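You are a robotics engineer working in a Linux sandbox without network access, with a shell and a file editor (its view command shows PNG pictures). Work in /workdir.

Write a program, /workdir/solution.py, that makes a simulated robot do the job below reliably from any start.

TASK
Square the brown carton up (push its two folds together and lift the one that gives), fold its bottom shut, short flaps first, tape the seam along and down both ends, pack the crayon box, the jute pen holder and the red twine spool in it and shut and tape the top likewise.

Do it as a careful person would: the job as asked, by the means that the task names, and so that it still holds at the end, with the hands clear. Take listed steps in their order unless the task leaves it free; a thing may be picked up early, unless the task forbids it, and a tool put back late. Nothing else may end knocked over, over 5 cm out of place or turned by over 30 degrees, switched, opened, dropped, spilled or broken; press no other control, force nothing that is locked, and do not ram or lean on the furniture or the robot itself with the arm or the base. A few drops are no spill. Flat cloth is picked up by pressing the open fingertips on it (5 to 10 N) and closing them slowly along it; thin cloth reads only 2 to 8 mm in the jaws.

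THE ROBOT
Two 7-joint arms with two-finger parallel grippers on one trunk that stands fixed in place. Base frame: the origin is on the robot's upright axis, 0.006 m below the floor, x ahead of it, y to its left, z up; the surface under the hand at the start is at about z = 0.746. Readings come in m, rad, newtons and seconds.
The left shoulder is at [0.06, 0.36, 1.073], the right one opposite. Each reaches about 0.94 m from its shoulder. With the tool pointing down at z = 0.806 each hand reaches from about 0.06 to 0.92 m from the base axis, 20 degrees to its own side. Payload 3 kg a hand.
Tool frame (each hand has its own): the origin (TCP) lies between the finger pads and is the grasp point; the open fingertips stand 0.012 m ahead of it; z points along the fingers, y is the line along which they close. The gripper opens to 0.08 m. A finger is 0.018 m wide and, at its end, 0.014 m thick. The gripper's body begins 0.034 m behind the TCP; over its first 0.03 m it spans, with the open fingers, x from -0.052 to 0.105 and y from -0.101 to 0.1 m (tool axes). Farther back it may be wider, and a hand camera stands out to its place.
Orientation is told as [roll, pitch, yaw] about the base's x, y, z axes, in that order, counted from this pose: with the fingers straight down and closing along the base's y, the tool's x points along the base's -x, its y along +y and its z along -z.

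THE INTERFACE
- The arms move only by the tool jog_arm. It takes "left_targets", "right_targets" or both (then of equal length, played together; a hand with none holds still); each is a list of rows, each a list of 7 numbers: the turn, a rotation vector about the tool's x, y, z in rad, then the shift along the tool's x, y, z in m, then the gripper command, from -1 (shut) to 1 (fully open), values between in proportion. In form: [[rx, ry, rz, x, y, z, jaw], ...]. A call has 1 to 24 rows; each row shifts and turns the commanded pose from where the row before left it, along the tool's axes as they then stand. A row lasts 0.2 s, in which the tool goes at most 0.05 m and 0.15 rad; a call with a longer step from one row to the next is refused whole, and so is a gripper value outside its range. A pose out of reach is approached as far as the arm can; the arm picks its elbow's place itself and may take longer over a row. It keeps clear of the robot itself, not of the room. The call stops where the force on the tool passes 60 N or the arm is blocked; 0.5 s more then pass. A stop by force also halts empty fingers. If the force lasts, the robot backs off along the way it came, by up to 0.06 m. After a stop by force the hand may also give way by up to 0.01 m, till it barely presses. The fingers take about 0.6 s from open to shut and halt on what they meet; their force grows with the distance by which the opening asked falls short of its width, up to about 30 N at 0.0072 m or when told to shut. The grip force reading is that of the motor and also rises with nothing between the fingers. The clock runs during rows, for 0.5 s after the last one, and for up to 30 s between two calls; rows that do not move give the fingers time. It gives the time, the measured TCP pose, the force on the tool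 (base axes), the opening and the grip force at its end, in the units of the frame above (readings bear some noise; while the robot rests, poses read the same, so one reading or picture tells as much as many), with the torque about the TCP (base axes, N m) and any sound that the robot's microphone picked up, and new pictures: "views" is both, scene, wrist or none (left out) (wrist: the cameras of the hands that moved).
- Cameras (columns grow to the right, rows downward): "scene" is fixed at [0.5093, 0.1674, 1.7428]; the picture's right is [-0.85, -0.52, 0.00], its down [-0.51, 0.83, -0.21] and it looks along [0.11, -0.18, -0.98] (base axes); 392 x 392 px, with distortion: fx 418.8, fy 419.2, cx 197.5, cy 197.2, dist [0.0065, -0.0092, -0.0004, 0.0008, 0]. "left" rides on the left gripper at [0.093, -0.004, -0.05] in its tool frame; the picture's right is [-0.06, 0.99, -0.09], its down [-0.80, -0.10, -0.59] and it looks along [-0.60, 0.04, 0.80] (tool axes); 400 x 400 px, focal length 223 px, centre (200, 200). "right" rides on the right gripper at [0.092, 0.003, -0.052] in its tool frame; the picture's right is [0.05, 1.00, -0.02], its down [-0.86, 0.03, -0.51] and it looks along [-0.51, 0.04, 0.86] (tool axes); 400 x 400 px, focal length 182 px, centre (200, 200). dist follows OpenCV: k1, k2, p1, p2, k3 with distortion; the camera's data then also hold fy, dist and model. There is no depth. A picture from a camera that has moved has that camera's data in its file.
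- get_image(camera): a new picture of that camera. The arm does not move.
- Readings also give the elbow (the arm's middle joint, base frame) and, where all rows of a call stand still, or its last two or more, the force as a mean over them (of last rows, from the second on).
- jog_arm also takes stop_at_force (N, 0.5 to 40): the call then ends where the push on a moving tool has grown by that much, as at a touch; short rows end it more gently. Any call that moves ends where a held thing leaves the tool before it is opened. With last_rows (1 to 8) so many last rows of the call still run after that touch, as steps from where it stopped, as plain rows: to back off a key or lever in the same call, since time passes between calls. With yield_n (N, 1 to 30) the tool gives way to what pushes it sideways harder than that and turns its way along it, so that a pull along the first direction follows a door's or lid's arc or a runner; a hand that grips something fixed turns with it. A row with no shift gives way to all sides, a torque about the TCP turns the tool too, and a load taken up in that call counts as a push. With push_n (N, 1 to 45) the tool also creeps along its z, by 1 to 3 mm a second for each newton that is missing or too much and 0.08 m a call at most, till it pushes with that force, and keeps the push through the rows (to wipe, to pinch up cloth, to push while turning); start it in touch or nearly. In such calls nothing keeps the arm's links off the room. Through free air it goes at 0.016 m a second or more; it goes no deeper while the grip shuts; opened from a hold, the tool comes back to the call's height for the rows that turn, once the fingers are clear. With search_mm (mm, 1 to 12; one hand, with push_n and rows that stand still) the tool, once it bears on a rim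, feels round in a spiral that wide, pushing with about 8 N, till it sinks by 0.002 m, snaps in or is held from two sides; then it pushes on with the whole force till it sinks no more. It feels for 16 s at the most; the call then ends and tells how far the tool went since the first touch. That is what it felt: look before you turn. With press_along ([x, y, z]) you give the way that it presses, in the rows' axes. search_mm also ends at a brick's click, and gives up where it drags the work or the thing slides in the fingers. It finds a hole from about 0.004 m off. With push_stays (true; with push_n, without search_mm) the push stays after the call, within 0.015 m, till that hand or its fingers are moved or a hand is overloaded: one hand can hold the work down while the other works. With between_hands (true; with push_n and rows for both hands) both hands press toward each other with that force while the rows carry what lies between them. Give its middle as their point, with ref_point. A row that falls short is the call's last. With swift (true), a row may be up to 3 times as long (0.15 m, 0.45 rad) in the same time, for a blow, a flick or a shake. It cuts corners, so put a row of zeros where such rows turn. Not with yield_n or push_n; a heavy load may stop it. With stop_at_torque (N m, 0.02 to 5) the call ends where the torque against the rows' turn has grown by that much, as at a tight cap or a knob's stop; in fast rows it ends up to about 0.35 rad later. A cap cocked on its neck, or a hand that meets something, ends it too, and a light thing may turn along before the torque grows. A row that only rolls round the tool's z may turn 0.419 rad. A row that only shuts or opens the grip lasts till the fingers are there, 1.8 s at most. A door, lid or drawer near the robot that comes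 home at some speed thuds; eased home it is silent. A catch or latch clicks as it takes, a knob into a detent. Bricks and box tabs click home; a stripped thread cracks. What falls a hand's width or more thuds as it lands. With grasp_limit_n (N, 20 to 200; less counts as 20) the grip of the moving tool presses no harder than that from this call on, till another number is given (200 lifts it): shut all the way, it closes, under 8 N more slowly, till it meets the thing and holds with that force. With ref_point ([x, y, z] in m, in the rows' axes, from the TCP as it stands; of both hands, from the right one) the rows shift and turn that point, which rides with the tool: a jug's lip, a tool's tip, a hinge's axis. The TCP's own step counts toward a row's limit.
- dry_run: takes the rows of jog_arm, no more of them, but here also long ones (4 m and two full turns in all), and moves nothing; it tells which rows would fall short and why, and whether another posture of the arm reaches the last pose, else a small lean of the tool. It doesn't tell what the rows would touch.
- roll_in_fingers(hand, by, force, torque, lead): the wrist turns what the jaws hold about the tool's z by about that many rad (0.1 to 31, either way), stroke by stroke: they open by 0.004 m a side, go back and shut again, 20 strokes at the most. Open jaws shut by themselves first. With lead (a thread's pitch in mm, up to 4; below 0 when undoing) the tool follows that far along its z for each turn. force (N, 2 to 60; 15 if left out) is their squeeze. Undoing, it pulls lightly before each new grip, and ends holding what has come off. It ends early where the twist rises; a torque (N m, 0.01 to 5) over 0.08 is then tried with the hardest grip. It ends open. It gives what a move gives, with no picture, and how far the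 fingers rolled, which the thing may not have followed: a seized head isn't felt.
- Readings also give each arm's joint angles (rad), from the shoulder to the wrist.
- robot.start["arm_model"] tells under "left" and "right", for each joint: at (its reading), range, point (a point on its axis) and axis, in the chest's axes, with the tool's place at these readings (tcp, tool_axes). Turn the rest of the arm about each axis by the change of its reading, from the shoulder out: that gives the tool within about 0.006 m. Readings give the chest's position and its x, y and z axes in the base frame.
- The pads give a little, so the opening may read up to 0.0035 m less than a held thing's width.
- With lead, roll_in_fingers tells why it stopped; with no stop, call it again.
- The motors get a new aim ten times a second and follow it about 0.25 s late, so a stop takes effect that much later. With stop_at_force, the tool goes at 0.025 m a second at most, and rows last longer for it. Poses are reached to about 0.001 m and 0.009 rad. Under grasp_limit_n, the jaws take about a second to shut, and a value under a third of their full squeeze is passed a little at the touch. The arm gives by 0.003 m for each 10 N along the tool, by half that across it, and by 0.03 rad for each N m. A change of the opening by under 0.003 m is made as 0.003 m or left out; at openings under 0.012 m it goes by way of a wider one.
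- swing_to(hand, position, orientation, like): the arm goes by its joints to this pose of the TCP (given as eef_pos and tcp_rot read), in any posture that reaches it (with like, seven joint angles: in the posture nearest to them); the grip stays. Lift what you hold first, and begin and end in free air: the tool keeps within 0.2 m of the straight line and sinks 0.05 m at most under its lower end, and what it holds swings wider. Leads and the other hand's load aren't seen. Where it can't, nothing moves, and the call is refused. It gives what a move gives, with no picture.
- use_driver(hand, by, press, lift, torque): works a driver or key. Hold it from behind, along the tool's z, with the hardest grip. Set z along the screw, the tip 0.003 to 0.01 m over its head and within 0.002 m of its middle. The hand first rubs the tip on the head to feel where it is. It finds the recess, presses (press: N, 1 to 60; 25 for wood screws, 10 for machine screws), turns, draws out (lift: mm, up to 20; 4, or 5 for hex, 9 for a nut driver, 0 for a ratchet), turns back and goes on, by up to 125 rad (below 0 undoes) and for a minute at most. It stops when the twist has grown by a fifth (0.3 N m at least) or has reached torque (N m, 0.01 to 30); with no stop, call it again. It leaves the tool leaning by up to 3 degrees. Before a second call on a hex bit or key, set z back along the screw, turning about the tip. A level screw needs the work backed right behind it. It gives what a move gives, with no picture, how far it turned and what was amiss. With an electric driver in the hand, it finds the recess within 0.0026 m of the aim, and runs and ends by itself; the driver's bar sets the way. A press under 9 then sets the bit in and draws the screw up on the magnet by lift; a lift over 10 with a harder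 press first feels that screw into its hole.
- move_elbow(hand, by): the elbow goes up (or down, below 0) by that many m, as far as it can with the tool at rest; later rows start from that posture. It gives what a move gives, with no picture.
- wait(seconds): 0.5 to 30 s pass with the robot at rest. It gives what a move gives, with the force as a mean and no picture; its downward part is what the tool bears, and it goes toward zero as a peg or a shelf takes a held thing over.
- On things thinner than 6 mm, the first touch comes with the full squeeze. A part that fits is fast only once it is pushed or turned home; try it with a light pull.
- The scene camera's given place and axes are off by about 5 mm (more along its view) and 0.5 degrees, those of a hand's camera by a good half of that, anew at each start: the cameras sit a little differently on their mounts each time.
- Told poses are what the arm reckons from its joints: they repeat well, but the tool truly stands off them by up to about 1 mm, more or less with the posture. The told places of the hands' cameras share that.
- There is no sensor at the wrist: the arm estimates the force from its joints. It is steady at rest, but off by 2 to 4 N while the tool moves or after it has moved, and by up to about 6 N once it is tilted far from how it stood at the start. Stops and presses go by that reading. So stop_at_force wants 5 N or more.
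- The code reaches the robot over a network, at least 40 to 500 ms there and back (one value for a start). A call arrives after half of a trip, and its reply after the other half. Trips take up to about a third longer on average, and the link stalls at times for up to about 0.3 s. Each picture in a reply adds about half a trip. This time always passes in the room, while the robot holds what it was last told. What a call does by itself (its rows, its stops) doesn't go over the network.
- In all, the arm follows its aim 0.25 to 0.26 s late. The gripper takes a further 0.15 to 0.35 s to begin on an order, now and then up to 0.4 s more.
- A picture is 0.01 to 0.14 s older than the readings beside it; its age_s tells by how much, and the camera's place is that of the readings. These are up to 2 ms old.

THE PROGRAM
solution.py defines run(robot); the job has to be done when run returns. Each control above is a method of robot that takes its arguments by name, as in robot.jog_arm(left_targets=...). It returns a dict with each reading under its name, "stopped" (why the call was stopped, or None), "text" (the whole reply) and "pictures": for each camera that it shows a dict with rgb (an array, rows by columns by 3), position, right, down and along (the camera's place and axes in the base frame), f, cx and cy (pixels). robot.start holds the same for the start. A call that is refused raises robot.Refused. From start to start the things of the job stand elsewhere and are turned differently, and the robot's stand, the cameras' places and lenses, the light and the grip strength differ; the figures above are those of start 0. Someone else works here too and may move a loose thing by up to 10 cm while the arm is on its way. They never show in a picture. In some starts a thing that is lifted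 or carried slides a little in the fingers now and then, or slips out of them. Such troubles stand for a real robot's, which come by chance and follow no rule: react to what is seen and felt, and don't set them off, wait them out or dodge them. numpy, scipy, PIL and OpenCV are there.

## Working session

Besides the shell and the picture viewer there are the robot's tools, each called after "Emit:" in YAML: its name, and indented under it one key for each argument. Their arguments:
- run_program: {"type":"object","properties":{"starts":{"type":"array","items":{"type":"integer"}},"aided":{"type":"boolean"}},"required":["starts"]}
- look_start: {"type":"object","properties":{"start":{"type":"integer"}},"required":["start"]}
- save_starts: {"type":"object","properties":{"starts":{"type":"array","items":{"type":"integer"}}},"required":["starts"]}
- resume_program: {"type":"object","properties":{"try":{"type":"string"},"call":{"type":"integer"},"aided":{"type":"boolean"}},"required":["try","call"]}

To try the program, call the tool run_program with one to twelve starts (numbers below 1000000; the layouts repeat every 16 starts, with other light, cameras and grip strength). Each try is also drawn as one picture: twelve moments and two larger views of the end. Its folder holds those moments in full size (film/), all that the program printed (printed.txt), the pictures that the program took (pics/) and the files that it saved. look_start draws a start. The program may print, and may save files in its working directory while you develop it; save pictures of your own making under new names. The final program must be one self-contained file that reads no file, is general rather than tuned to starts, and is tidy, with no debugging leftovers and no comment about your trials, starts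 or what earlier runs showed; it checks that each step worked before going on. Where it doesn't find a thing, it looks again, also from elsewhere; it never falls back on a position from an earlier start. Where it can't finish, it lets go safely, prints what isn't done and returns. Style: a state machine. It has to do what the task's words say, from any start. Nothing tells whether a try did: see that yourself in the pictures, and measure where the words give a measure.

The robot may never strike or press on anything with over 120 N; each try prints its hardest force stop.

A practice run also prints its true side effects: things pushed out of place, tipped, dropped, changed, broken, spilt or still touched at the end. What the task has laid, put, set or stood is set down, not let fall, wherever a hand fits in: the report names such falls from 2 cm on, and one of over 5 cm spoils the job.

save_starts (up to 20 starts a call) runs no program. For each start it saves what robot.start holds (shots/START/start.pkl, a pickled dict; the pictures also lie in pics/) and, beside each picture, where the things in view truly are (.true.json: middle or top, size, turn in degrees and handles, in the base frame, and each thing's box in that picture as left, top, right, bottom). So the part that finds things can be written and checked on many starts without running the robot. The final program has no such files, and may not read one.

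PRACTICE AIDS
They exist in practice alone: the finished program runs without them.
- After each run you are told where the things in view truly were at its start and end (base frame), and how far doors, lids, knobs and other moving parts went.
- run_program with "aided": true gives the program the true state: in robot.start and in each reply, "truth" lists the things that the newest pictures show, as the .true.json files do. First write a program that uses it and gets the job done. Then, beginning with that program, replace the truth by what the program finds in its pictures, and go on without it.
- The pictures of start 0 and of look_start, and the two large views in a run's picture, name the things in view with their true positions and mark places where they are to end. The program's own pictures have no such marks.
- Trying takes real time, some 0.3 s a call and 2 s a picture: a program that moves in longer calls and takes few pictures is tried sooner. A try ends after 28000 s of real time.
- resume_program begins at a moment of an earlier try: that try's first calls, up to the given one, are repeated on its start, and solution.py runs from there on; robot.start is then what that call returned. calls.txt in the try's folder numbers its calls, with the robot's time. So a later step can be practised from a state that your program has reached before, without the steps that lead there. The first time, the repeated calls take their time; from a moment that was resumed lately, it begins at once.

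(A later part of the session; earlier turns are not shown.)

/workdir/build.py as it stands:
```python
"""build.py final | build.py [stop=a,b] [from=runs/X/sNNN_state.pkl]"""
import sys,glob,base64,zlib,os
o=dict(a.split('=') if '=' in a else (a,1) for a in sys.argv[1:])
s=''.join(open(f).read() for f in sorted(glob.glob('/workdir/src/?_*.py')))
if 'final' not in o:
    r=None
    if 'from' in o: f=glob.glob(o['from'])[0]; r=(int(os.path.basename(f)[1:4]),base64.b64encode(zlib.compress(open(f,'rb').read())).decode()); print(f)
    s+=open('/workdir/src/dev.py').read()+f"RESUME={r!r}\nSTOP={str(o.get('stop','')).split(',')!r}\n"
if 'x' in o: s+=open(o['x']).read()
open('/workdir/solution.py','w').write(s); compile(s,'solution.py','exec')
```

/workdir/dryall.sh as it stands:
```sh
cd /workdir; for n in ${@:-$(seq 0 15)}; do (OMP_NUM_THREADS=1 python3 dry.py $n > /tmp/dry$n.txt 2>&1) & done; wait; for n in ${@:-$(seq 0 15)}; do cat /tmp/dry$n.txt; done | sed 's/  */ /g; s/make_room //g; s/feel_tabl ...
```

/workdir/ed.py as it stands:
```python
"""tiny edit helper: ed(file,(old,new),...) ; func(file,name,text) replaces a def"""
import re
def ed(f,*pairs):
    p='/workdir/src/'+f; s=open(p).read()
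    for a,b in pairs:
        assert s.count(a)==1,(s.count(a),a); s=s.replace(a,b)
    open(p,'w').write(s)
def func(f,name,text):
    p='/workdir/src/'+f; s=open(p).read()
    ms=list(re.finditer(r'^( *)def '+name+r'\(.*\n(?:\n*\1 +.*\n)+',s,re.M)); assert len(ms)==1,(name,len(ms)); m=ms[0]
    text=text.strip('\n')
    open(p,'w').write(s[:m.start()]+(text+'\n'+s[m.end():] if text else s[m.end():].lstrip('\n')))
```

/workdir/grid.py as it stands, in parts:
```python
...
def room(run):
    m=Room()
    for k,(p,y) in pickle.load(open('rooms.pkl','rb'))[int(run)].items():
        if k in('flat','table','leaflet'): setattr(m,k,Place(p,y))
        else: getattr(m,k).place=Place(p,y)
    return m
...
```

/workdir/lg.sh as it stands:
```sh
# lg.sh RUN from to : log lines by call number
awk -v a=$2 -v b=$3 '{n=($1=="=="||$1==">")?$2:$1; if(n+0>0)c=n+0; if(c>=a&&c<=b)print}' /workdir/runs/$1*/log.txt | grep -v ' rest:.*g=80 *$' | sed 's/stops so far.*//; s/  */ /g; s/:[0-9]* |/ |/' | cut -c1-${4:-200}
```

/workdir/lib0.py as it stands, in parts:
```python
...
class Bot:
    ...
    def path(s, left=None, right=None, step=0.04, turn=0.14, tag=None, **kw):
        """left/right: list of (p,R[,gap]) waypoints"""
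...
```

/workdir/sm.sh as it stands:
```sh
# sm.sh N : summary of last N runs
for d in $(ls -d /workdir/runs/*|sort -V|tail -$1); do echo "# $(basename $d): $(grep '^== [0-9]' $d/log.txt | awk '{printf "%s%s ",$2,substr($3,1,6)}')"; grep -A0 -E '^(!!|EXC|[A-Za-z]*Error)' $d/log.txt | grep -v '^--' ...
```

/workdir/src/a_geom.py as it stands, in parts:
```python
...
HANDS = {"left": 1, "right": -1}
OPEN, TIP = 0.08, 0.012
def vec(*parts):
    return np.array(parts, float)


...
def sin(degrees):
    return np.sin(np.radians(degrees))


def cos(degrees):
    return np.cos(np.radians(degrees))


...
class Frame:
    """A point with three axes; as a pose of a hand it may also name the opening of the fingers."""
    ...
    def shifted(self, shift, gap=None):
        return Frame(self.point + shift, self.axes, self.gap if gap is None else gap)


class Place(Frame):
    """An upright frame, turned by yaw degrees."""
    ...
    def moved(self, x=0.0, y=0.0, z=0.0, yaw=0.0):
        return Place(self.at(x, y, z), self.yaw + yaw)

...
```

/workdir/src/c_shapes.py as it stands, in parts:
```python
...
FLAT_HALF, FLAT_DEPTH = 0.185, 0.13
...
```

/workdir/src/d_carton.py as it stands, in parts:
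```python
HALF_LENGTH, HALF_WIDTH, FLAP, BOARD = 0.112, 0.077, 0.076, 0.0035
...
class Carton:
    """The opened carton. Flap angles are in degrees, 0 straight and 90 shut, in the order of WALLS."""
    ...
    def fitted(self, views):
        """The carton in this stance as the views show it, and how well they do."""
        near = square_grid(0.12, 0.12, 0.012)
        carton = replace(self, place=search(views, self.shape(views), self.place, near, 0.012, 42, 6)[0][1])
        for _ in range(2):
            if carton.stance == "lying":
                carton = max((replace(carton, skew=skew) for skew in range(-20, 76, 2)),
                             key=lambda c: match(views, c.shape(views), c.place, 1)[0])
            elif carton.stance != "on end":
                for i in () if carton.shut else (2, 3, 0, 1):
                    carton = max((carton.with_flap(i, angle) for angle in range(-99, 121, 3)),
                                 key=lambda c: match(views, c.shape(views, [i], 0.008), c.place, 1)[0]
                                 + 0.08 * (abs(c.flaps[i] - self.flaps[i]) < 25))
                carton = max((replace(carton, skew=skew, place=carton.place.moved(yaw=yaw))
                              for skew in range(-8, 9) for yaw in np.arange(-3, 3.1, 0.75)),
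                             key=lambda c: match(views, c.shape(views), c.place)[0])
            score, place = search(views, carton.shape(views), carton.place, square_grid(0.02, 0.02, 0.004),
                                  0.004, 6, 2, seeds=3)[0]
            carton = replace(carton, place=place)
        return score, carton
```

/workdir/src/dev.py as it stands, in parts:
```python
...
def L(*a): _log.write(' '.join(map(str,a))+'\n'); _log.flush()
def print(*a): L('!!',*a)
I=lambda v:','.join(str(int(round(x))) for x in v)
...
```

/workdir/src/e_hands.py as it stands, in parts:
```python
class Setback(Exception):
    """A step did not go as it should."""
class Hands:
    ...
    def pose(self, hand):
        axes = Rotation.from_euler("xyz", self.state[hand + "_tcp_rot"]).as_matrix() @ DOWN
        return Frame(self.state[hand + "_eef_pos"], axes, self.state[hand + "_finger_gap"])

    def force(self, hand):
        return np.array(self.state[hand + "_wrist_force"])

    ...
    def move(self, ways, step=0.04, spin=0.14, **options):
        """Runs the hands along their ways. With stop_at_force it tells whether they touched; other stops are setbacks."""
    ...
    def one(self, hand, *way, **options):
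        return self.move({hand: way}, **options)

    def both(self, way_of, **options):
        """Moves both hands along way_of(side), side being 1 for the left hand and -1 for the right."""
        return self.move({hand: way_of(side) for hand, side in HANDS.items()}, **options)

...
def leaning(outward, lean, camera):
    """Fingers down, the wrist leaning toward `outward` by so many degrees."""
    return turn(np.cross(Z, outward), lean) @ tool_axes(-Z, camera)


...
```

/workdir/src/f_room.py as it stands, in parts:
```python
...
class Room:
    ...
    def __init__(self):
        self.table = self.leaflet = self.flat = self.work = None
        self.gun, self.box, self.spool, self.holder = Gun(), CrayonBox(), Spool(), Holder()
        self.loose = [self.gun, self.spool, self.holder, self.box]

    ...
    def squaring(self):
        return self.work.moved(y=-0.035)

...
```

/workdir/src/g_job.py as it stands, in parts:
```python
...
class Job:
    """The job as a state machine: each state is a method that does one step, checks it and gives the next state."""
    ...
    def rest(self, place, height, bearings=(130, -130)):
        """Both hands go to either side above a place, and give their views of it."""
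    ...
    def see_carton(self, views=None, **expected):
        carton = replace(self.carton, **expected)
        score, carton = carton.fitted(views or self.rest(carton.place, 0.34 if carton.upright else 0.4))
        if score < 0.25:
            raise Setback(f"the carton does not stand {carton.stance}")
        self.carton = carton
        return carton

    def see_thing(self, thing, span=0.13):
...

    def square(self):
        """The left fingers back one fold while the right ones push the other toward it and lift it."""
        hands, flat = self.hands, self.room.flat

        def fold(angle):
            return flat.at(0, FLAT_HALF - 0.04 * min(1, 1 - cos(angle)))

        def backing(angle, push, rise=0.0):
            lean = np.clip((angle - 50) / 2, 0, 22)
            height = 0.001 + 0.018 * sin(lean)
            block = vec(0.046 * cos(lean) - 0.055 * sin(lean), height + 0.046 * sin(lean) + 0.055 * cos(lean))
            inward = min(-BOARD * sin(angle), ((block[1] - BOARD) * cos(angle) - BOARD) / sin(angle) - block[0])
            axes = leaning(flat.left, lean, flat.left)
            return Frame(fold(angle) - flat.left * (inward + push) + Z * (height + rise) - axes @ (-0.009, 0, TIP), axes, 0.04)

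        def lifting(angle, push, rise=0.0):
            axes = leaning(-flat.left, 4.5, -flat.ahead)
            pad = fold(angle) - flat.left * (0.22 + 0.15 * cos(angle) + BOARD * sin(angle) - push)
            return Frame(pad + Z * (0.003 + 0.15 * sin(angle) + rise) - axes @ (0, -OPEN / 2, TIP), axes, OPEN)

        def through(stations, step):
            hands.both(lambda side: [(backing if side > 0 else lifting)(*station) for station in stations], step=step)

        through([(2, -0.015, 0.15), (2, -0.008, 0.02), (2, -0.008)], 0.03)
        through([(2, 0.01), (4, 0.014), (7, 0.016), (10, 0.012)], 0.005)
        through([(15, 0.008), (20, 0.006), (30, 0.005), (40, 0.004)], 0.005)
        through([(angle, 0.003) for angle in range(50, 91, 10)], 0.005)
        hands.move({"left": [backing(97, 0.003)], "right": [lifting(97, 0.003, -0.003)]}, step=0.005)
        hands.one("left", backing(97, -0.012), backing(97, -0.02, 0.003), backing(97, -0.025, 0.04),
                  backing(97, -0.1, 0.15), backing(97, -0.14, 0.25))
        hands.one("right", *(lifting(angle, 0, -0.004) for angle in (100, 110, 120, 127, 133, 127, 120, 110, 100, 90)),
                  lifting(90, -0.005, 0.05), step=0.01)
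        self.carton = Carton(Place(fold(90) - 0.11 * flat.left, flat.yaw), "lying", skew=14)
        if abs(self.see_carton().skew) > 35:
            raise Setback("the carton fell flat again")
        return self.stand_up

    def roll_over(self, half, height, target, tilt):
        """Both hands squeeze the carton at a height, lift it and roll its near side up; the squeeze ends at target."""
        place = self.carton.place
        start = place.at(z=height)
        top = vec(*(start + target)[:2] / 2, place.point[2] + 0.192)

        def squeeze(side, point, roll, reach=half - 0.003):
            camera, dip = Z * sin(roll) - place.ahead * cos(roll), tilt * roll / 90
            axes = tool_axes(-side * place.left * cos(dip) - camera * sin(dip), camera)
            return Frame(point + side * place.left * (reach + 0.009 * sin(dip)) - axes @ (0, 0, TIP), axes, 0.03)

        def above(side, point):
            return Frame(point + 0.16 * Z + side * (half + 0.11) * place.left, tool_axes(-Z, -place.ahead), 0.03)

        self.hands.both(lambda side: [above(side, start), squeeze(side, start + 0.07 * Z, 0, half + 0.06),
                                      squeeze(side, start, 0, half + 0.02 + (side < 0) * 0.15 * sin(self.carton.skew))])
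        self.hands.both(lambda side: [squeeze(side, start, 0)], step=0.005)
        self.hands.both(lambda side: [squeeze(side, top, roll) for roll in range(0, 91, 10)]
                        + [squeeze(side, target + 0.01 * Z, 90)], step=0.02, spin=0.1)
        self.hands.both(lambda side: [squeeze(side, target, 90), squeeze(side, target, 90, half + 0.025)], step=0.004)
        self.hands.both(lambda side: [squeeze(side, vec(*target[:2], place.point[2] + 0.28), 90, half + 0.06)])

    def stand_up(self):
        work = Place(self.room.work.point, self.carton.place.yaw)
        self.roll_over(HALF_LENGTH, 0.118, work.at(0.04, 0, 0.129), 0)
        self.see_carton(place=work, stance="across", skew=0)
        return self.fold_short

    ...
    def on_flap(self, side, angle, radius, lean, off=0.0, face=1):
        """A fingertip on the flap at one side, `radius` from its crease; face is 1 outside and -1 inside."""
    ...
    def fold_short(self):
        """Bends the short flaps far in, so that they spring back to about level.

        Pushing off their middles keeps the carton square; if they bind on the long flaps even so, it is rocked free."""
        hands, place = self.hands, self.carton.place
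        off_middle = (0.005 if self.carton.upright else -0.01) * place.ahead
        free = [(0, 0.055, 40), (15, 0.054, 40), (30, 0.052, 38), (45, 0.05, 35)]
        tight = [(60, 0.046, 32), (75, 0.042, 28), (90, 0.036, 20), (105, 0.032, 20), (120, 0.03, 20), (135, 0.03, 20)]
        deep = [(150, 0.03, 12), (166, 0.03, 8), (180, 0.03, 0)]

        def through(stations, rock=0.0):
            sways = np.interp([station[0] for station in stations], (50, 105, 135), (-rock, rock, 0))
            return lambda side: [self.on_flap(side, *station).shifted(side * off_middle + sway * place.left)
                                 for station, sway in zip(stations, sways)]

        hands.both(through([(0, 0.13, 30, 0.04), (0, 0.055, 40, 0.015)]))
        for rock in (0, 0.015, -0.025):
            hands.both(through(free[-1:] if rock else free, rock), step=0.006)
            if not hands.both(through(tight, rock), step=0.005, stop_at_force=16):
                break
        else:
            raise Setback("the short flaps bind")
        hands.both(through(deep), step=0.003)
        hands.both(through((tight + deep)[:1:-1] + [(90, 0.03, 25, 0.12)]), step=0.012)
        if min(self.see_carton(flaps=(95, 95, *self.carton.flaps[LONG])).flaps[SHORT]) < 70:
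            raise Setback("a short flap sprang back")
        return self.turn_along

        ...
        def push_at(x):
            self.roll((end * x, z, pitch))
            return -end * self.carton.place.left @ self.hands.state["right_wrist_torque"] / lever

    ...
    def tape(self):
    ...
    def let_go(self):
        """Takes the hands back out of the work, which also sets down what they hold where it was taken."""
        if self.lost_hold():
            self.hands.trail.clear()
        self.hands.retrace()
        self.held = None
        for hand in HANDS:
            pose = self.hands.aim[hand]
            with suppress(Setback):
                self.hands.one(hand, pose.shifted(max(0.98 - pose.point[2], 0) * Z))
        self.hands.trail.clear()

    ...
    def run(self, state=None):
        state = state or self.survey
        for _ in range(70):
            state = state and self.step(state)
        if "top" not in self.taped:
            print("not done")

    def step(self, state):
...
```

```bash
cd /workdir && cat > /tmp/e.py <<'E'
import sys; sys.path.insert(0,'/workdir')
from ed import *
func('g_job.py','square','''
    def square(self):
        """One hand backs a fold while the other pushes the opposite fold toward it and lifts it, if it gives."""
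        hands, flat, side = self.hands, self.room.flat, self.room.backed
        backer, lifter = list(HANDS)[::side]
        outward = side * flat.left

        def fold(angle):
            return flat.point + outward * (FLAT_HALF - 0.04 * min(1, 1 - cos(angle)))

        def backing(angle, push, rise=0.0):
            lean = np.clip((angle - 50) / 2, 0, 22)
            height = 0.001 + 0.018 * sin(lean)
            block = vec(0.046 * cos(lean) - 0.055 * sin(lean), height + 0.046 * sin(lean) + 0.055 * cos(lean))
            inward = min(-BOARD * sin(angle), ((block[1] - BOARD) * cos(angle) - BOARD) / sin(angle) - block[0])
            axes = leaning(outward, lean, outward)
            return Frame(fold(angle) - outward * (inward + push) + Z * (height + rise) - axes @ (-0.009, 0, TIP), axes, 0.04)

        def lifting(angle, push, rise=0.0):
            axes = leaning(-outward, 4.5, -flat.ahead)
            pad = fold(angle) - outward * (0.22 + 0.15 * cos(angle) + BOARD * sin(angle) - push)
            return Frame(pad + Z * (0.003 + 0.15 * sin(angle) + rise) - axes @ (0, -side * OPEN / 2, TIP), axes, OPEN)

        def through(stations, step=0.005):
            hands.move({backer: [backing(*s) for s in stations], lifter: [lifting(*s) for s in stations]}, step=step)

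        through([(2, -0.015, 0.15), (2, -0.008, 0.02), (2, -0.008)], 0.03)
        through([(2, 0.01), (4, 0.014), (7, 0.016), (10, 0.012)])
        through([(15, 0.008), (20, 0.006), (30, 0.005), (40, 0.004), (48, 0.003)])
        if np.linalg.norm(hands.force(lifter)) > 16:
            self.room.backed = -side
            raise Setback(f"the {lifter} fold does not give")
        through([(angle, 0.003) for angle in range(60, 91, 10)])
        hands.move({backer: [backing(97, 0.003)], lifter: [lifting(97, 0.003, -0.003)]}, step=0.005)
        hands.one(backer, backing(97, -0.012), backing(97, -0.02, 0.003), backing(97, -0.025, 0.04),
                  backing(97, -0.1, 0.15), backing(97, -0.14, 0.25))
        hands.one(lifter, *(lifting(angle, 0, -0.004) for angle in (100, 110, 120, 127, 133, 127, 120, 110, 100, 90)),
                  lifting(90, -0.005, 0.05), step=0.01)
        self.carton = Carton(Place(fold(90) - 0.11 * outward, flat.yaw), "lying", skew=14 * side)
        return self.stand_up
''')
ed('g_job.py',('''        work = Place(self.room.work.point, self.carton.place.yaw)
        self.roll_over(HALF_LENGTH''','''        if abs(self.see_carton().skew) > 35:
            raise Setback("the carton does not stay square")
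        work = Place(self.room.work.point, self.carton.place.yaw)
        self.roll_over(HALF_LENGTH'''),
('(side < 0) * 0.15 * sin(self.carton.skew))','0.15 * max(sin(-side * self.carton.skew), 0))'),
('(0.005 if self.carton.upright else -0.01) * place.ahead','(0.005 if self.carton.upright else -0.01) * self.room.backed * place.ahead'),
('''        score, carton = carton.fitted(views or self.rest(carton.place, 0.34 if carton.upright else 0.4))
        if score < 0.25:
            raise Setback(f"the carton does not stand {carton.stance}")
        self.carton = carton
        return carton
''','''        for bearings in ((130, -130), (90, -90), (160, -50)):
            score, seen = carton.fitted(views or self.rest(carton.place, 0.34 if carton.upright else 0.4, bearings))
            if score > 0.26:
                self.carton = seen
                return seen
            views = None
        raise Setback("the carton does not stand as it should")
'''),
('''            pose = self.hands.aim[hand]
            with suppress(Setback):
                self.hands.one(hand, pose.shifted(max(0.98 - pose.point[2], 0) * Z))''','''            pose, clear = self.hands.aim[hand], self.hands.robot.start[hand + "_eef_pos"][2] - 0.05
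            with suppress(Setback):
                self.hands.one(hand, pose.shifted(max(clear - pose.point[2], 0) * Z))'''),
('''        if "top" not in self.taped:
            print("not done")
''','''        done = {"squaring the carton": self.carton and self.carton.stance != "lying",
                "shutting and taping the bottom": "bottom" in self.taped,
                **{f"packing the {thing.name}": False for thing in self.room.goods},
                "shutting and taping the top": "top" in self.taped}
        print("Done." if all(done.values()) else "Not done: " + ", ".join(step for step in done if not done[step]))
'''))
ed('f_room.py',('self.work.moved(y=-0.035)','self.work.moved(y=-0.035 * self.backed)'),
('''        self.gun, self.box, self.spool''','''        self.backed = HANDS["left"]
        self.gun, self.box, self.spool'''))
ed('d_carton.py',('range(-20, 76, 2)','range(-74, 76, 2)'))
E
python3 /tmp/e.py && bash dryall.sh 1 3 && python3 build.py
```

```text
# 1 work [544 -5 750]/-4;Traceback (most recent call last):
 File "/workdir/dry.py", line 94, in <module>
 for r in sys.argv[1].split(','): go(r,*map(eval,sys.argv[2:]))
 ~~^^^^^^^^^^^^^^^^^^^^^^^^^^^
 File "/workdir/dry.py", line 84, in go
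 try: st=st()
 ~~^^
 File "<string>", line 868, in make_room
 File "<string>", line 727, in in_the_way
 File "<string>", line 681, in from_work
 File "<string>", line 685, in squaring
AttributeError: 'Room' object has no attribute 'backed'

# 3 work [580 9 734]/-8;Traceback (most recent call last):
 File "/workdir/dry.py", line 94, in <module>
 for r in sys.argv[1].split(','): go(r,*map(eval,sys.argv[2:]))
 ~~^^^^^^^^^^^^^^^^^^^^^^^^^^^
 File "/workdir/dry.py", line 84, in go
 try: st=st()
 ~~^^
 File "<string>", line 868, in make_room
 File "<string>", line 727, in in_the_way
 File "<string>", line 681, in from_work
 File "<string>", line 685, in squaring
AttributeError: 'Room' object has no attribute 'backed'
```

Emit:
run_program:
  starts: [18,24,25,26]
  aided: true

```text
start 18: the program ran to its end; ended at 797 s after 397 calls; force stops 0; side effects: none; picture: runs/062_start18/film.png
truly, at the start (base frame, m): brown carton middle [0.585, -0.027, 0.739], turned -109.0 degrees; crayon box middle [0.727, 0.205, 0.749], turned -14.0 degrees; brown carton inside top [0.54, -0.012, 0.815], turned -109.0 degrees; jute pen holder middle [0.5, 0.183, 0.771], turned -106.0 degrees; red twine spool middle [0.597, 0.23, 0.759], turned -38.0 degrees; brown carton back wall middle [0.536, -0.169, 0.748], turned to 178.0 degrees (shut 90.0, open 0.0); brown carton back bottom flap middle [0.45, -0.14, 0.748], turned to 0.0 degrees (shut 90.0, open 0.0); brown carton back top flap middle [0.623, -0.199, 0.748], turned to 0.0 degrees (shut 90.0, open 0.0); brown carton front bottom flap middle [0.498, 0.002, 0.739], turned to 0.0 degrees (shut 90.0, open 0.0); brown carton left wall middle [0.596, 0.006, 0.745], turned to 2.0 degrees (shut 90.0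, open 0.0); brown carton left bottom flap middle [0.513, 0.034, 0.745], turned to 0.0 degrees (shut 90.0, open 0.0); brown carton front top flap middle [0.671, -0.057, 0.739], turned to 0.0 degrees (shut 90.0, open 0.0); brown carton left top flap middle [0.679, -0.022, 0.745], turned to 0.0 degrees (shut 90.0, open 0.0); red tape gun middle [0.556, -0.422, 0.766], turned -11.0 degrees
truly, at the end (base frame, m): brown carton middle [0.55, 0.076, 0.792], turned -4.0 degrees; brown carton left top flap middle [0.474, 0.007, 0.841], turned to 90.2 degrees (shut 90.0, open 0.0); brown carton front top flap middle [0.547, 0.038, 0.845], turned to 90.3 degrees (shut 90.0, open 0.0); brown carton back top flap middle [0.547, -0.039, 0.845], turned to 90.3 degrees (shut 90.0, open 0.0); brown carton left wall middle [0.436, 0.008, 0.792], turned to 87.4 degrees (shut 90.0, open 0.0); brown carton back wall middle [0.544, -0.077, 0.792], turned to 92.6 degrees (shut 90.0, open 0.0); brown carton right top flap middle [0.62, -0.008, 0.841], turned to 90.2 degrees (shut 90.0, open 0.0); brown carton right wall middle [0.659, -0.009, 0.792], turned to 87.4 degrees (shut 90.0, open 0.0)
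truly, parts that move: brown carton back wall turns from 90 (shut) to 0 (open) degrees: 178 at the start, 85.2 to 178 on the way, 92.6 at the end; brown carton back bottom flap turns from 90 (shut) to 0 (open) degrees: 0 at the start, -0.2 to 90.4 on the way, 90 at the end; brown carton back top flap turns from 90 (shut) to 0 (open) degrees: 0 at the start, -97.6 to 90.3 on the way, 90.3 at the end; brown carton front bottom flap turns from 90 (shut) to 0 (open) degrees: 0 at the start, 0 to 90.4 on the way, 90 at the end; brown carton left wall turns from 90 (shut) to 0 (open) degrees: 2 at the start, 2 to 94.8 on the way, 87.4 at the end; brown carton left bottom flap turns from 90 (shut) to 0 (open) degrees: 0 at the start, 0 to 172 on the way, 89.7 at the end; brown carton front top flap turns from 90 (shut) to 0 (open) degrees: 0 at the start, -97.4 to 90.3 on the way, 90.3 at the end; brown carton left top flap turns from 90 (shut) to 0 (open) degrees: 0 at the start, 0 to 170.5 on the way, 90.2 at the end

start 24: the program ran to its end; ended at 257 s after 145 calls; force stops 0; side effects: none; picture: runs/062_start24/film.png
truly, at the start (base frame, m): brown carton middle [0.493, -0.445, 0.733], turned -132.0 degrees; crayon box middle [0.751, -0.341, 0.742], turned -10.0 degrees; brown carton inside top [0.458, -0.413, 0.81], turned -132.0 degrees; jute pen holder middle [0.569, -0.279, 0.765], turned 153.0 degrees; red twine spool middle [0.693, -0.146, 0.753], turned 11.0 degrees; brown carton back bottom flap middle [0.324, -0.494, 0.742], turned to 0.0 degrees (shut 90.0, open 0.0); brown carton back wall middle [0.392, -0.556, 0.742], turned to 178.0 degrees (shut 90.0, open 0.0); brown carton right bottom flap middle [0.304, -0.523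, 0.735], turned to -0.0 degrees (shut 90.0, open 0.0); brown carton right wall middle [0.368, -0.582, 0.735], turned to 2.0 degrees (shut 90.0, open 0.0); brown carton back top flap middle [0.46, -0.617, 0.742], turned to 0.0 degrees (shut 90.0, open 0.0); brown carton front bottom flap middle [0.425, -0.383, 0.733], turned to 0.0 degrees (shut 90.0, open 0.0); brown carton right top flap middle [0.433, -0.64, 0.735], turned to -0.0 degrees (shut 90.0, open 0.0); brown carton left bottom flap middle [0.451, -0.36, 0.739], turned to 0.0 degrees (shut 90.0, open 0.0); brown carton left wall middle [0.516, -0.419, 0.739], turned to 2.0 degrees (shut 90.0, open 0.0); brown carton front top flap middle [0.56, -0.506, 0.733], turned to 0.0 degrees (shut 90.0, open 0.0); brown carton left top flap middle [0.581, -0.477, 0.739], turned to 0.0 degrees (shut 90.0, open 0.0)
truly, at the end (base frame, m): brown carton middle [0.552, -0.277, 0.733], turned -88.0 degrees; crayon box middle [0.825, -0.328, 0.742], turned -9.0 degrees; jute pen holder middle [0.736, -0.224, 0.765], turned 154.0 degrees; red twine spool middle [0.243, -0.626, 0.753], turned 10.0 degrees; brown carton back wall middle [0.553, -0.319, 0.88], turned to 106.6 degrees (shut 90.0, open 0.0); brown carton back bottom flap middle [0.462, -0.322, 0.88], turned to 0.0 degrees (shut 90.0, open 0.0); brown carton back top flap middle [0.644, -0.316, 0.88], turned to 0.0 degrees (shut 90.0, open 0.0); brown carton right wall middle [0.556, -0.41, 0.806], turned to 73.4 degrees (shut 90.0, open 0.0); brown carton left wall middle [0.549, -0.186, 0.807], turned to 73.4 degrees (shut 90.0, open 0.0); brown carton right bottom flap middle [0.468, -0.412, 0.806], turned to -0.0 degrees (shut 90.0, open 0.0); brown carton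 left bottom flap middle [0.461, -0.189, 0.807], turned to 0.0 degrees (shut 90.0, open 0.0); brown carton right top flap middle [0.643, -0.407, 0.806], turned to -0.0 degrees (shut 90.0, open 0.0); brown carton left top flap middle [0.636, -0.184, 0.807], turned to 0.0 degrees (shut 90.0, open 0.0); carton leaflet middle [0.72, -0.707, 0.864], turned -129.0 degrees; brown carton front bottom flap middle [0.46, -0.279, 0.733], turned to 0.1 degrees (shut 90.0, open 0.0)
truly, parts that move: brown carton back bottom flap turns from 90 (shut) to 0 (open) degrees: 0 at the start, 0 to 0 on the way, 0 at the end; brown carton back wall turns from 90 (shut) to 0 (open) degrees: 178 at the start, 85.2 to 178 on the way, 106.6 at the end; brown carton right bottom flap turns from 90 (shut) to 0 (open) degrees: -0 at the start, -0 to -0 on the way, -0 at the end; brown carton right wall turns from 90 (shut) to 0 (open) degrees: 2 at the start, 2 to 94.8 on the way, 73.4 at the end; brown carton back top flap turns from 90 (shut) to 0 (open) degrees: 0 at the start, 0 to 0 on the way, 0 at the end; brown carton front bottom flap turns from 90 (shut) to 0 (open) degrees: 0 at the start, 0 to 0.1 on the way, 0.1 at the end; brown carton right top flap turns from 90 (shut) to 0 (open) degrees: -0 at the start, -0 to -0 on the way, -0 at the end; brown carton left bottom flap turns from 90 (shut) to 0 (open) degrees: 0 at the start, 0 to 0 on the way, 0 at the end

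start 25: the program ran to its end; ended at 392 s after 188 calls; force stops 1, the hardest at 60 N; side effects: none; picture: runs/062_start25/film.png
truly, at the start (base frame, m): brown carton middle [0.494, -0.051, 0.743], turned -87.0 degrees; crayon box middle [0.675, 0.24, 0.754], turned -153.0 degrees; brown carton inside top [0.447, -0.053, 0.82], turned -87.0 degrees; jute pen holder middle [0.54, 0.223, 0.777], turned 162.0 degrees; red twine spool middle [0.486, 0.124, 0.763], turned -13.0 degrees; brown carton back top flap middle [0.594, -0.195, 0.752], turned to 0.0 degrees (shut 90.0, open 0.0); brown carton right top flap middle [0.592, -0.23, 0.746], turned to -0.0 degrees (shut 90.0, open 0.0); brown carton back wall middle [0.503, -0.2, 0.752], turned to 178.0 degrees (shut 90.0, open 0.0); carton leaflet middle [0.833, -0.125, 0.874], turned -95.0 degrees; brown carton right wall middle [0.505, -0.236, 0.746], turned to 2.0 degrees (shut 90.0, open 0.0); brown carton front top flap middle [0.585, -0.045, 0.743], turned to 0.0 degrees (shut 90.0, open 0.0); red tape gun middle [0.536, -0.422, 0.77], turned 64.0 degrees; brown carton left top flap middle [0.579, -0.01, 0.75], turned to 0.0 degrees (shut 90.0, open 0.0); brown carton back bottom flap middle [0.412, -0.206, 0.752], turned to 0.0 degrees (shut 90.0, open 0.0); brown carton right bottom flap middle [0.417, -0.24, 0.746], turned to -0.0 degrees (shut 90.0, open 0.0); brown carton left wall middle [0.492, -0.016, 0.75], turned to 2.0 degrees (shut 90.0, open 0.0)
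truly, at the end (base frame, m): brown carton middle [0.379, 0.051, 0.87], turned -91.0 degrees; crayon box middle [0.666, 0.264, 0.765], turned -160.0 degrees; brown carton inside top [0.456, 0.05, 0.917], turned -91.0 degrees; jute pen holder middle [0.404, 0.332, 0.777], turned 162.0 degrees; red twine spool middle [0.54, 0.369, 0.763], turned -13.0 degrees; brown carton front bottom flap middle [0.378, 0.051, 0.962], turned to -1.5 degrees (shut 90.0, open 0.0); brown carton left bottom flap middle [0.456, 0.124, 0.937], turned to 63.2 degrees (shut 90.0, open 0.0); brown carton right bottom flap middle [0.456, -0.034, 0.94], turned to 57.6 degrees (shut 90.0, open 0.0); brown carton left wall middle [0.458, 0.158, 0.87], turned to 86.9 degrees (shut 90.0, open 0.0); brown carton right wall middle [0.454, -0.066, 0.87], turned to 86.9 degrees (shut 90.0, open 0.0); brown carton back bottom flap middle [0.534, 0.041, 0.962], turned to -1.4 degrees (shut 90.0, open 0.0); brown carton back wall middle [0.533, 0.041, 0.87], turned to 93.1 degrees (shut 90.0, open 0.0); brown carton left top flap middle [0.458, 0.158, 0.783], turned to 0.1 degrees (shut 90.0, open 0.0); brown carton right top flap middle [0.454, -0.066, 0.783], turned to -0.1 degrees (shut 90.0, open 0.0); brown carton front top flap middle [0.38, 0.051, 0.779], turned to 0.7 degrees (shut 90.0, open 0.0); brown carton back top flap middle [0.532, 0.041, 0.779], turned to 1.1 degrees (shut 90.0, open 0.0)
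truly, parts that move: brown carton back top flap turns from 90 (shut) to 0 (open) degrees: 0 at the start, 0 to 2.1 on the way, 1.1 at the end; brown carton right top flap turns from 90 (shut) to 0 (open) degrees: -0 at the start, -0.1 to -0 on the way, -0.1 at the end; brown carton back wall turns from 90 (shut) to 0 (open) degrees: 178 at the start, 85.3 to 178 on the way, 93.1 at the end; brown carton right wall turns from 90 (shut) to 0 (open) degrees: 2 at the start, 2 to 94.7 on the way, 86.9 at the end; brown carton front top flap turns from 90 (shut) to 0 (open) degrees: 0 at the start, 0 to 1.6 on the way, 0.7 at the end; brown carton left top flap turns from 90 (shut) to 0 (open) degrees: 0 at the start, 0 to 0.1 on the way, 0.1 at the end; brown carton back bottom flap turns from 90 (shut) to 0 (open) degrees: 0 at the start, -1.5 to 0 on the way, -1.4 at the end; brown carton right bottom flap turns from 90 (shut) to 0 (open) degrees: -0 at the start, -0 to 104.6 on the way, 57.6 at the end

start 26: the program ran to its end; ended at 840 s after 361 calls; force stops 0; side effects: none; picture: runs/062_start26/film.png
truly, at the start (base frame, m): brown carton middle [0.576, 0.106, 0.739], turned -81.0 degrees; crayon box middle [0.722, 0.371, 0.75], turned -163.0 degrees; brown carton inside top [0.529, 0.098, 0.816], turned -81.0 degrees; jute pen holder middle [0.534, 0.365, 0.775], turned -175.0 degrees; red twine spool middle [0.553, 0.463, 0.759], turned 148.0 degrees; brown carton back bottom flap middle [0.51, -0.057, 0.748], turned to 0.0 degrees (shut 90.0, open 0.0); brown carton right bottom flap middle [0.519, -0.091, 0.741], turned to -0.0 degrees (shut 90.0, open 0.0); brown carton back wall middle [0.6, -0.042, 0.748], turned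 to 178.0 degrees (shut 90.0, open 0.0); brown carton right wall middle [0.605, -0.077, 0.741], turned to 2.0 degrees (shut 90.0, open 0.0); brown carton front bottom flap middle [0.486, 0.091, 0.739], turned to 0.0 degrees (shut 90.0, open 0.0); brown carton left bottom flap middle [0.484, 0.126, 0.746], turned to 0.0 degrees (shut 90.0, open 0.0); brown carton back top flap middle [0.69, -0.028, 0.748], turned to 0.0 degrees (shut 90.0, open 0.0); brown carton left wall middle [0.57, 0.14, 0.746], turned to 2.0 degrees (shut 90.0, open 0.0); brown carton right top flap middle [0.692, -0.063, 0.741], turned to -0.0 degrees (shut 90.0, open 0.0); brown carton front top flap middle [0.666, 0.12, 0.739], turned to 0.0 degrees (shut 90.0, open 0.0); red tape gun middle [0.682, -0.225, 0.766], turned -29.0 degrees
truly, at the end (base frame, m): brown carton middle [0.573, 0.091, 0.792], turned -15.0 degrees; brown carton left top flap middle [0.486, 0.036, 0.841], turned to 90.7 degrees (shut 90.0, open 0.0); brown carton front top flap middle [0.563, 0.054, 0.845], turned to 90.4 degrees (shut 90.0, open 0.0); brown carton back top flap middle [0.55, -0.022, 0.845], turned to 90.3 degrees (shut 90.0, open 0.0); brown carton left wall middle [0.449, 0.044, 0.792], turned to 87.5 degrees (shut 90.0, open 0.0); brown carton back wall middle [0.541, -0.059, 0.792], turned to 92.5 degrees (shut 90.0, open 0.0); brown carton right top flap middle [0.628, -0.004, 0.84], turned to 92.1 degrees (shut 90.0, open 0.0); brown carton right wall middle [0.665, -0.012, 0.792], turned to 87.5 degrees (shut 90.0, open 0.0)
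truly, parts that move: brown carton back bottom flap turns from 90 (shut) to 0 (open) degrees: 0 at the start, 0 to 90.4 on the way, 90 at the end; brown carton right bottom flap turns from 90 (shut) to 0 (open) degrees: -0 at the start, -0 to 172 on the way, 89.7 at the end; brown carton back wall turns from 90 (shut) to 0 (open) degrees: 178 at the start, 82.1 to 178 on the way, 92.5 at the end; brown carton right wall turns from 90 (shut) to 0 (open) degrees: 2 at the start, 2 to 97.9 on the way, 87.5 at the end; brown carton front bottom flap turns from 90 (shut) to 0 (open) degrees: 0 at the start, 0 to 90.4 on the way, 90 at the end; brown carton left bottom flap turns from 90 (shut) to 0 (open) degrees: 0 at the start, 0 to 169.7 on the way, 89.7 at the end; brown carton back top flap turns from 90 (shut) to 0 (open) degrees: 0 at the start, -98.1 to 90.4 on the way, 90.3 at the end; brown carton left wall turns from 90 (shut) to 0 (open) degrees: 2 at the start, 2 to 97.9 on the way, 87.5 at the end
```

```bash
cd /workdir && bash sm.sh 4; grep -H tape_contrast runs/062*/log.txt | cut -c10-
```

```text
# 062_start18: 0survey 9feel_t 13make_r 27make_r 41make_r 55make_r 55slide 63slide 68square 76stand_ 92fold_s 102turn_a 113fold_l 122tape 179check_ 189tip_on 200set_up 211spread 219pack 239pack 259pack 279pack 279raise_ 287turn_a 298fold_s 308turn_a 319fold_l 328tape 387check_ 
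!! Done.
# 062_start24: 0survey 9feel_t 13make_r 27make_r 42make_r 55recove 55slide 65slide 73slide 78square 86stand_ 95recove 99recove 104stand_ 113recove 117recove 122stand_ 131recove 136stand_ 
!! make_room: the fingers met something on the way down to the crayon box
!! stand_up: stopped in row 20 (left hand): the arm was blocked; the commanded pose is now the measured one
!! recover: stopped in row 2 (left hand): the arm was blocked; the commanded pose is now the measured one
!! stand_up: stopped in row 20 (left hand): the arm was blocked; the commanded pose is now the measured one
!! recover: the left wrist leant on something, up to 20 N
!! stand_up: stopped in row 18 (left hand): the arm was blocked; the commanded pose is now the measured one
!! stand_up: stopped in row 18 (left hand): the arm was blocked; the commanded pose is now the measured one
!! Not done: squaring the carton, shutting and taping the bottom, packing the crayon box, packing the twine spool, packing the pen holder, shutting and taping the top
# 062_start25: 0survey 9feel_t 13make_r 27make_r 41make_r 55make_r 72recove 72slide 80slide 85square 93stand_ 109fold_s 125recove 130fold_s 146recove 151fold_s 167recove 172fold_s 
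!! make_room: stopped in row 5 (left hand): the held thing left the tool; the commanded pose is now the measured one
!! fold_short: the short flaps bind
!! fold_short: the short flaps bind
!! fold_short: the short flaps bind
!! fold_short: the short flaps bind
!! Not done: shutting and taping the bottom, packing the crayon box, packing the twine spool, packing the pen holder, shutting and taping the top
# 062_start26: 0survey 9feel_t 13make_r 27make_r 27slide 35slide 40square 48stand_ 64fold_s 74turn_a 85fold_l 94tape 148check_ 158tip_on 169set_up 180spread 188pack 209pack 230pack 250pack 250raise_ 258turn_a 269fold_s 279turn_a 290fold_l 299tape 351check_ 
!! Done.
start18/log.txt:  > 189 tape_contrast 26,27,28,28,27,27,27,28,29,27,34,32,30,13,12
start18/log.txt:  > 397 tape_contrast 25,25,27,27,28,27,27,28,28,29,33,28,28,8,9
start26/log.txt:  > 158 tape_contrast 32,32,32,33,32,31,31,31,31,31,30,34,35,16,17
start26/log.txt:  > 361 tape_contrast 32,31,31,32,32,32,31,31,31,30,30,32,30,13,14
```

```bash
cd /workdir; cat > tl.sh <<'E'
# tl.sh RUN : compact taping log
grep -E 'lay_strip|press_roller|push_at|genexpr|== [0-9]+ tape' /workdir/runs/$1/log.txt | sed -E 's/^== ([0-9]+) tape.*/\n#\1/; s/^ *[0-9]+ push_at.* T=([-0-9.]+) *(rip|snap)?.*/\1\2/; s/^ *([0-9]+) (lay_strip|<genexpr>).*F=([-0-9,]+) g=([0-9]+)( T=[-0-9.]+)? *((rip|snap|, )*).*/[\1 \3 g\4\5 \6]/' | tr '\n' ' ' | sed 's/ #/\n#/g; s/T=//g; s/0\././g'; echo
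E
bash tl.sh 062_start18; bash tl.sh 062_start26; bash lg.sh 062_start25 55 125 170
```

```text
#122 [137 1,0,-3 g22 -.46 ] -.33 -.37 -.40 -.38 -.71 -.71 -.81rip -.94 -.98 -.95 -1.14 [149 5,0,-4 g22 -1.02 rip] [150 5,0,-4 g22 -1.00 rip] [152 2,0,7 g22 .43 rip] [153 2,0,8 g22 .05 rip, rip] [156 1,1,0 g22 -.43 rip, rip, rip, riprip] [159 1,0,-3 g22 -.00 ] .04 .17 .43 .49rip .40 .56 .52 .61 .70 .79 [170 -4,1,-2 g23 .60 rip] [171 -6,0,-2 g23 .63 snap] [172 2,0,-4 g23 -.03 ] 
#328 [343 1,-1,-2 g22 -.17 ] -.33 -.35 -.24 -.49 -.77rip -.87 -.86 -.85 -1.06snap -1.03 -1.07 -1.17 [356 6,0,-3 g23 -1.00 snap, rip] [357 5,0,-4 g23 -.94 rip] [359 2,-1,9 g22 .55 rip] [360 4,-1,10 g22 -.05 rip, rip] [363 2,0,-1 g22 -.37 rip, rip, rip, riprip] [366 2,-1,-3 g22 .06 ] .12 .13 .36 .43rip .54 .62 .72 .70 .76 .79 .95 [378 -6,2,-3 g23 .75 rip, snap, rip] [379 -8,-1,-2 g23 .82 snap, rip, snap, rip, snap] [380 2,-1,-2 g23 .03 ] 

#94 [109 -4,-1,-6 g22 .11 ] .01 .08 .03 .03 -.11 -.53rip -.62 -.66 -.65 -.78 [120 2,-2,-9 g22 -.91 rip] [121 3,-3,-7 g22 -.83 rip] [123 -2,-2,3 g22 .67 rip] [124 -1,-2,4 g22 .35 rip, rip] [127 -2,-2,-1 g22 -.18 rip, rip, rip, riprip, rip] [130 -2,-2,-6 g22 .21 ] .45 .51 .63 .83 .91rip .99 1.05 1.16 [139 -10,2,-3 g22 1.13 rip] [140 -14,1,-6 g22 1.66 snap] [141 -3,-2,-5 g22 .31 ] 
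#299 [314 -4,-2,-5 g22 .01 ] .02 -.08 .00 -.02 -.46 -.54rip -.69 -.74 [323 2,-1,-7 g22 -.73 rip] [324 3,-1,-7 g22 -.50 rip] [326 -3,-1,4 g22 .66 rip] [327 0,-3,4 g22 .41 rip, rip] [330 -2,-3,-2 g22 -.13 rip, rip, rip, rip] [333 -2,-1,-6 g22 .31 ] .55 .37 .51 .76 .81rip 1.03 1.01 1.26 [342 -11,-1,-4 g22 1.15 rip] [343 -14,0,-7 g22 1.56 snap] [344 -2,-3,-8 g22 .45 ] 
 55 put | l 540,366,973 F=-1,0,2 g=65 
== 55 make_room t=106 LW=2
 56 make_way | r 350,-270,1080 F=2,0,0 g=36 
 58 approach | l 706,256,985 F=-2,-2,2 g=72 
 59 approach | l 706,257,895 F=-2,0,1 g=72 
 > 60 find crayon box 0.41 675,240,742/27.3
 > 60 polish 675,240,742/27.3 [48.6 25.5 22.8]
 61 approach | l 704,254,815 F=-2,-2,2 g=72 
 > 62 find crayon box 0.36 675,239,742/27.3
 > 62 polish 676,240,742/27.4 [48. 24.5 24.2]
 63 take | l 704,255,765 F=0,-1,3 g=72 
 64 take | l 704,255,765 F=-1,-1,3 g=48 
 65 park | l 710,256,785 e=-9,-1,0 r=11 F=-1,0,2 g=42 row 5 (left hand): the held thing left the tool; the command box:679,239,754/-152
!! make_room: stopped in row 5 (left hand): the held thing left the tool; the commanded pose is now the measured one
 66 retrace | l 704,255,781 e=-1,-1,15 r=0 F=-2,-1,2 g=21 T=-0.29 row 5 (left hand): passed its limit at 60 N (the readings ar 
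 67 retrace | l 706,255,765 F=-2,-3,3 g=72 box:666,264,765/-160/t90
 68 retrace | l 706,255,815 F=-2,-2,2 g=72 
 69 retrace | l 707,258,895 F=-1,0,-1 g=72 
 70 retrace | l 707,258,986 F=-1,-2,1 g=72 
 71 let_go | l 708,257,1045 F=0,-1,0 g=72 
 72 let_go | r 350,-270,1080 F=0,-1,0 g=36 
== 72 recover t=136 LW=2
== 72 slide t=136 LW=2
 > 77 see_flat 498,-123,742/3.8
 78 slide | l 491,-14,784 F=0,-1,2 g=70 | r 505,-233,784 F=1,1,2 g=70 
 79 slide | l 490,-13,764 e=0,0,5 r=0 F=-3,1,12 g=70 | r 505,-233,766 e=0,0,7 r=0 F=-5,-3,21 g=70 
 80 slide | l 473,105,853 F=0,0,3 g=70 | r 450,-114,854 F=2,0,-1 g=70 carton:471,65,743/-96 wall:455,-84,752/0
== 80 slide t=152 LW=2
 > 85 see_flat 463,-6,742/-6.0
== 85 square t=156 LW=2
 86 square | l 484,194,755 F=-2,-2,1 g=40 | r 447,-159,766 F=2,1,2 g=80 
 87 square | l 483,186,754 e=1,12,0 r=1 F=1,25,5 g=40 | r 448,-149,784 e=-1,-10,-1 r=1 F=-1,-28,4 g=80 LW=10 wall:455,-79,773/0
 88 square | l 482,176,754 F=-1,2,2 g=40 | r 451,-116,871 F=0,-4,1 g=80 LW=46 carton:470,56,744/-96 wall:459,-46,857/0
 89 square | l 483,176,758 F=-2,5,5 g=40 | r 459,-44,909 F=0,-7,1 g=80 LW=85 carton:468,38,743/-96 wall:467,26,896/0
 90 square | l 483,184,757 F=0,5,0 g=40 | r 462,-25,909 e=1,0,4 r=1 F=-1,-6,12 g=80 LW=94 wall:469,45,897/0
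 91 square | l 497,324,1007 F=0,-1,1 g=40 
 93 square | r 459,-50,959 F=1,1,1 g=80 LW=73 carton:467,19,743/-96 wall:462,-25,890/0
== 93 stand_up t=184 LW=73
 > 98 fitted 0.45 lying 466,18,742/-6.9 (0, 0, 0, 0) skew 16 moved 1,-10 err -1,-1
 99 roll_over | l 484,161,860 F=-2,-1,-1 g=29 | r 445,-166,860 F=1,0,2 g=30 
 100 roll_over | l 482,144,860 e=2,5,1 r=0 F=-2,11,1 g=29 | r 453,-106,861 e=1,-4,1 r=0 F=1,-12,2 g=30 LW=90 wall:467,19,897/0
 102 roll_over | l 520,150,880 e=1,5,-1 r=0 F=-1,9,-2 g=29 | r 490,-99,881 e=0,-4,0 r=0 F=-2,-9,0 g=30 carton:388,39,880/-97/t90 wall:541,21,881/0
 103 roll_over | l 523,173,871 F=-1,-2,0 g=29 | r 487,-123,871 F=1,2,2 g=30 LW=89 carton:388,41,870/-97/t90 wall:540,20,870/0
 104 roll_over | l 527,207,1021 F=-3,0,1 g=29 | r 483,-158,1022 F=1,0,2 g=30 
 > 109 fitted 0.52 across 465,29,742/-5.8 (0, 3, 0, 0) skew 0 moved 0,-1 err 1,-2
== 109 fold_short t=220 FT=1 LW=89
 110 fold_short | l 482,199,961 F=-1,-2,2 g=60 | r 468,-143,962 F=1,0,3 g=60 
 111 fold_short | l 478,143,950 F=2,3,5 g=60 | r 473,-86,950 F=-2,-2,7 g=60 LB=42 RB=42 LW=95 carton:388,31,870/-96/t90 wall:541,28,870/0
 112 fold_short | l 478,137,937 e=2,-11,31 r=9 F=0,3,2 g=60 | r 475,-80,938 e=2,12,32 r=9 F=3,-1,4 g=60 row 7 (left hand): changed by as much as was asked; the comm LB=62
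 113 fold_short | l 474,127,947 F=1,2,1 g=60 | r 472,-100,947 F=1,-1,1 g=60 LB=48 RB=44 LW=92 carton:385,21,870/-96/t90 wall:538,13,870/0
 114 fold_short | l 477,143,931 e=0,-4,25 r=1 F=0,1,5 g=60 | r 474,-79,926 e=2,13,21 r=0 F=0,-2,4 g=60 row 12 (left hand): changed by as much as was asked; the com LB=69 
 115 fold_short | l 479,167,946 F=0,0,2 g=60 | r 475,-63,945 F=3,0,0 g=60 LB=38 RB=54 LW=86 carton:386,54,870/-96/t90 wall:538,30,870/0
 116 fold_short | l 475,122,922 e=-2,-26,16 r=0 F=1,-2,5 g=60 | r 471,-104,924 e=-2,-12,18 r=0 F=2,-2,7 g=60 row 16 (right hand): changed by as much as was asked; the co 
!! fold_short: the short flaps bind
 117 retrace | l 478,168,946 F=-1,1,1 g=60 | r 476,-61,944 e=0,1,-4 r=1 F=0,1,-1 g=60 LB=52 RB=56 LW=86 carton:387,59,870/-94/t90 wall:539,37,870/0
 118 retrace | l 477,144,930 F=-2,1,6 g=60 | r 475,-76,926 F=0,5,8 g=60 LB=82 RB=87 LW=88 carton:386,47,871/-94/t90 wall:539,32,871/0
 119 retrace | l 473,129,945 F=-1,-1,0 g=60 | r 471,-101,944 e=0,1,-4 r=1 F=1,2,1 g=60 LB=60 RB=50 LW=86 carton:385,39,870/-94/t90 wall:537,20,870/0
 120 retrace | l 478,138,936 F=0,-3,7 g=60 | r 475,-80,934 e=0,1,-4 r=0 F=0,-2,4 g=60 LB=66 RB=64 LW=87 carton:386,45,871/-94/t90 wall:538,26,871/0
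 121 retrace | l 476,143,945 F=0,-1,1 g=60 | r 474,-86,944 e=1,1,-3 r=1 F=0,0,1 g=60 LB=52 RB=50
 122 retrace | l 480,199,959 F=0,-2,0 g=60 | r 467,-141,958 e=0,2,-4 r=1 F=2,3,1 g=60 
 123 retrace | l 355,198,1139 F=-2,0,2 g=80 | r 319,-103,1138 e=0,4,-4 r=1 F=0,0,1 g=80 
 124 let_go | l 355,198,1139 F=-2,0,2 g=80 
 125 let_go | r 319,-103,1138 e=0,4,-4 r=1 F=1,0,1 g=80 
== 125 recover t=262 BB=-2 FB=-2 LB=52 RB=50 BT=1 FT=2 LW=87
```

```bash
cd /workdir && for s in 18 26; do grep ' fold_short:' runs/062_start$s/log.txt | sed -E 's/ *([0-9]+) fold_short:[0-9]+ \| l [^F]*F=([-0-9,]+)[^|]*\| r [^F]*F=([-0-9,]+) g=[0-9]+/\1 \2 \3/; s/carton.*//; s/wall.*//' | tr '\n' '|' | sed 's/  */ /g'; echo; done
cat > x.py <<'E'

OFF=-0.004
def fold_short(self):
    hands, place = self.hands, self.carton.place; spy=hands.robot
    S=np.array([(0, 0.055, 40), (15, 0.054, 40), (30, 0.052, 38), (45, 0.05, 35),(60, 0.046, 32), (75, 0.042, 28), (90, 0.036, 20), (105, 0.032, 20), (120, 0.03, 20), (135, 0.03, 20)])
    def at(st): return lambda side:[self.on_flap(side,*s).shifted(side*OFF*place.ahead) for s in st]
    hands.both(at([(0, 0.13, 30, 0.04), (0, 0.055, 40, 0.015)]))
    for a in (10,20,30,40,50,58,66,74,82,88,94,100,110,120,135):
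        r=hands.both(at([(a,np.interp(a,S[:,0],S[:,1]),np.interp(a,S[:,0],S[:,2]))]),step=0.005,stop_at_force=25); T=spy.T
        L('@',a,*[T[k]['now'] for k in('left wall','left bottom flap','right bottom flap','front bottom flap','back bottom flap')],T['brown carton']['yaw'],I(hands.force('left')),I(hands.force('right')),'STOP' if r else '')
        if r: break
Job.fold_short=fold_short
E
python3 build.py from=runs/062_start25/s109*.pkl x=x.py
```

```text
93 0,-2,0 1,0,0 |94 -1,0,6 0,-2,6 LB=41 RB=42 LW=92 |95 -1,-5,6 0,4,6 LB=125 RB=124|96 -1,-7,6 0,4,5 LB=172 RB=171 LW=91|97 -1,-2,0 1,0,0 LB=103 RB=104 LW=87 |299 -1,-1,1 1,-1,0 |300 3,0,6 1,-1,4 LT=43 RT=42|301 0,-8,6 1,4,6 LT=124 RT=124|302 -1,-7,4 2,6,5 LT=170 RT=170 LW=87|303 0,-2,1 0,0,-1 LT=90 RT=90 LW=88|
65 1,-2,0 -1,1,0 |66 2,3,4 -3,-2,5 LB=43 RB=41 LW=90 |67 0,-4,5 1,4,6 LB=126 RB=126 LW=88|68 -2,-5,4 3,7,5 LB=170 RB=172 LW=85 |69 2,0,-1 0,0,-2 LB=100 RB=101 LW=87|270 2,-2,-1 -2,-1,-2 |271 3,0,3 -4,-5,2 LT=43 RT=42|272 0,-5,6 -1,4,6 LT=124 RT=127|273 -3,-8,3 2,7,2 LT=170 RT=172|274 0,-1,-2 0,1,-3 LT=91 RT=92 |
runs/062_start25/s109_fold_short.pkl
```

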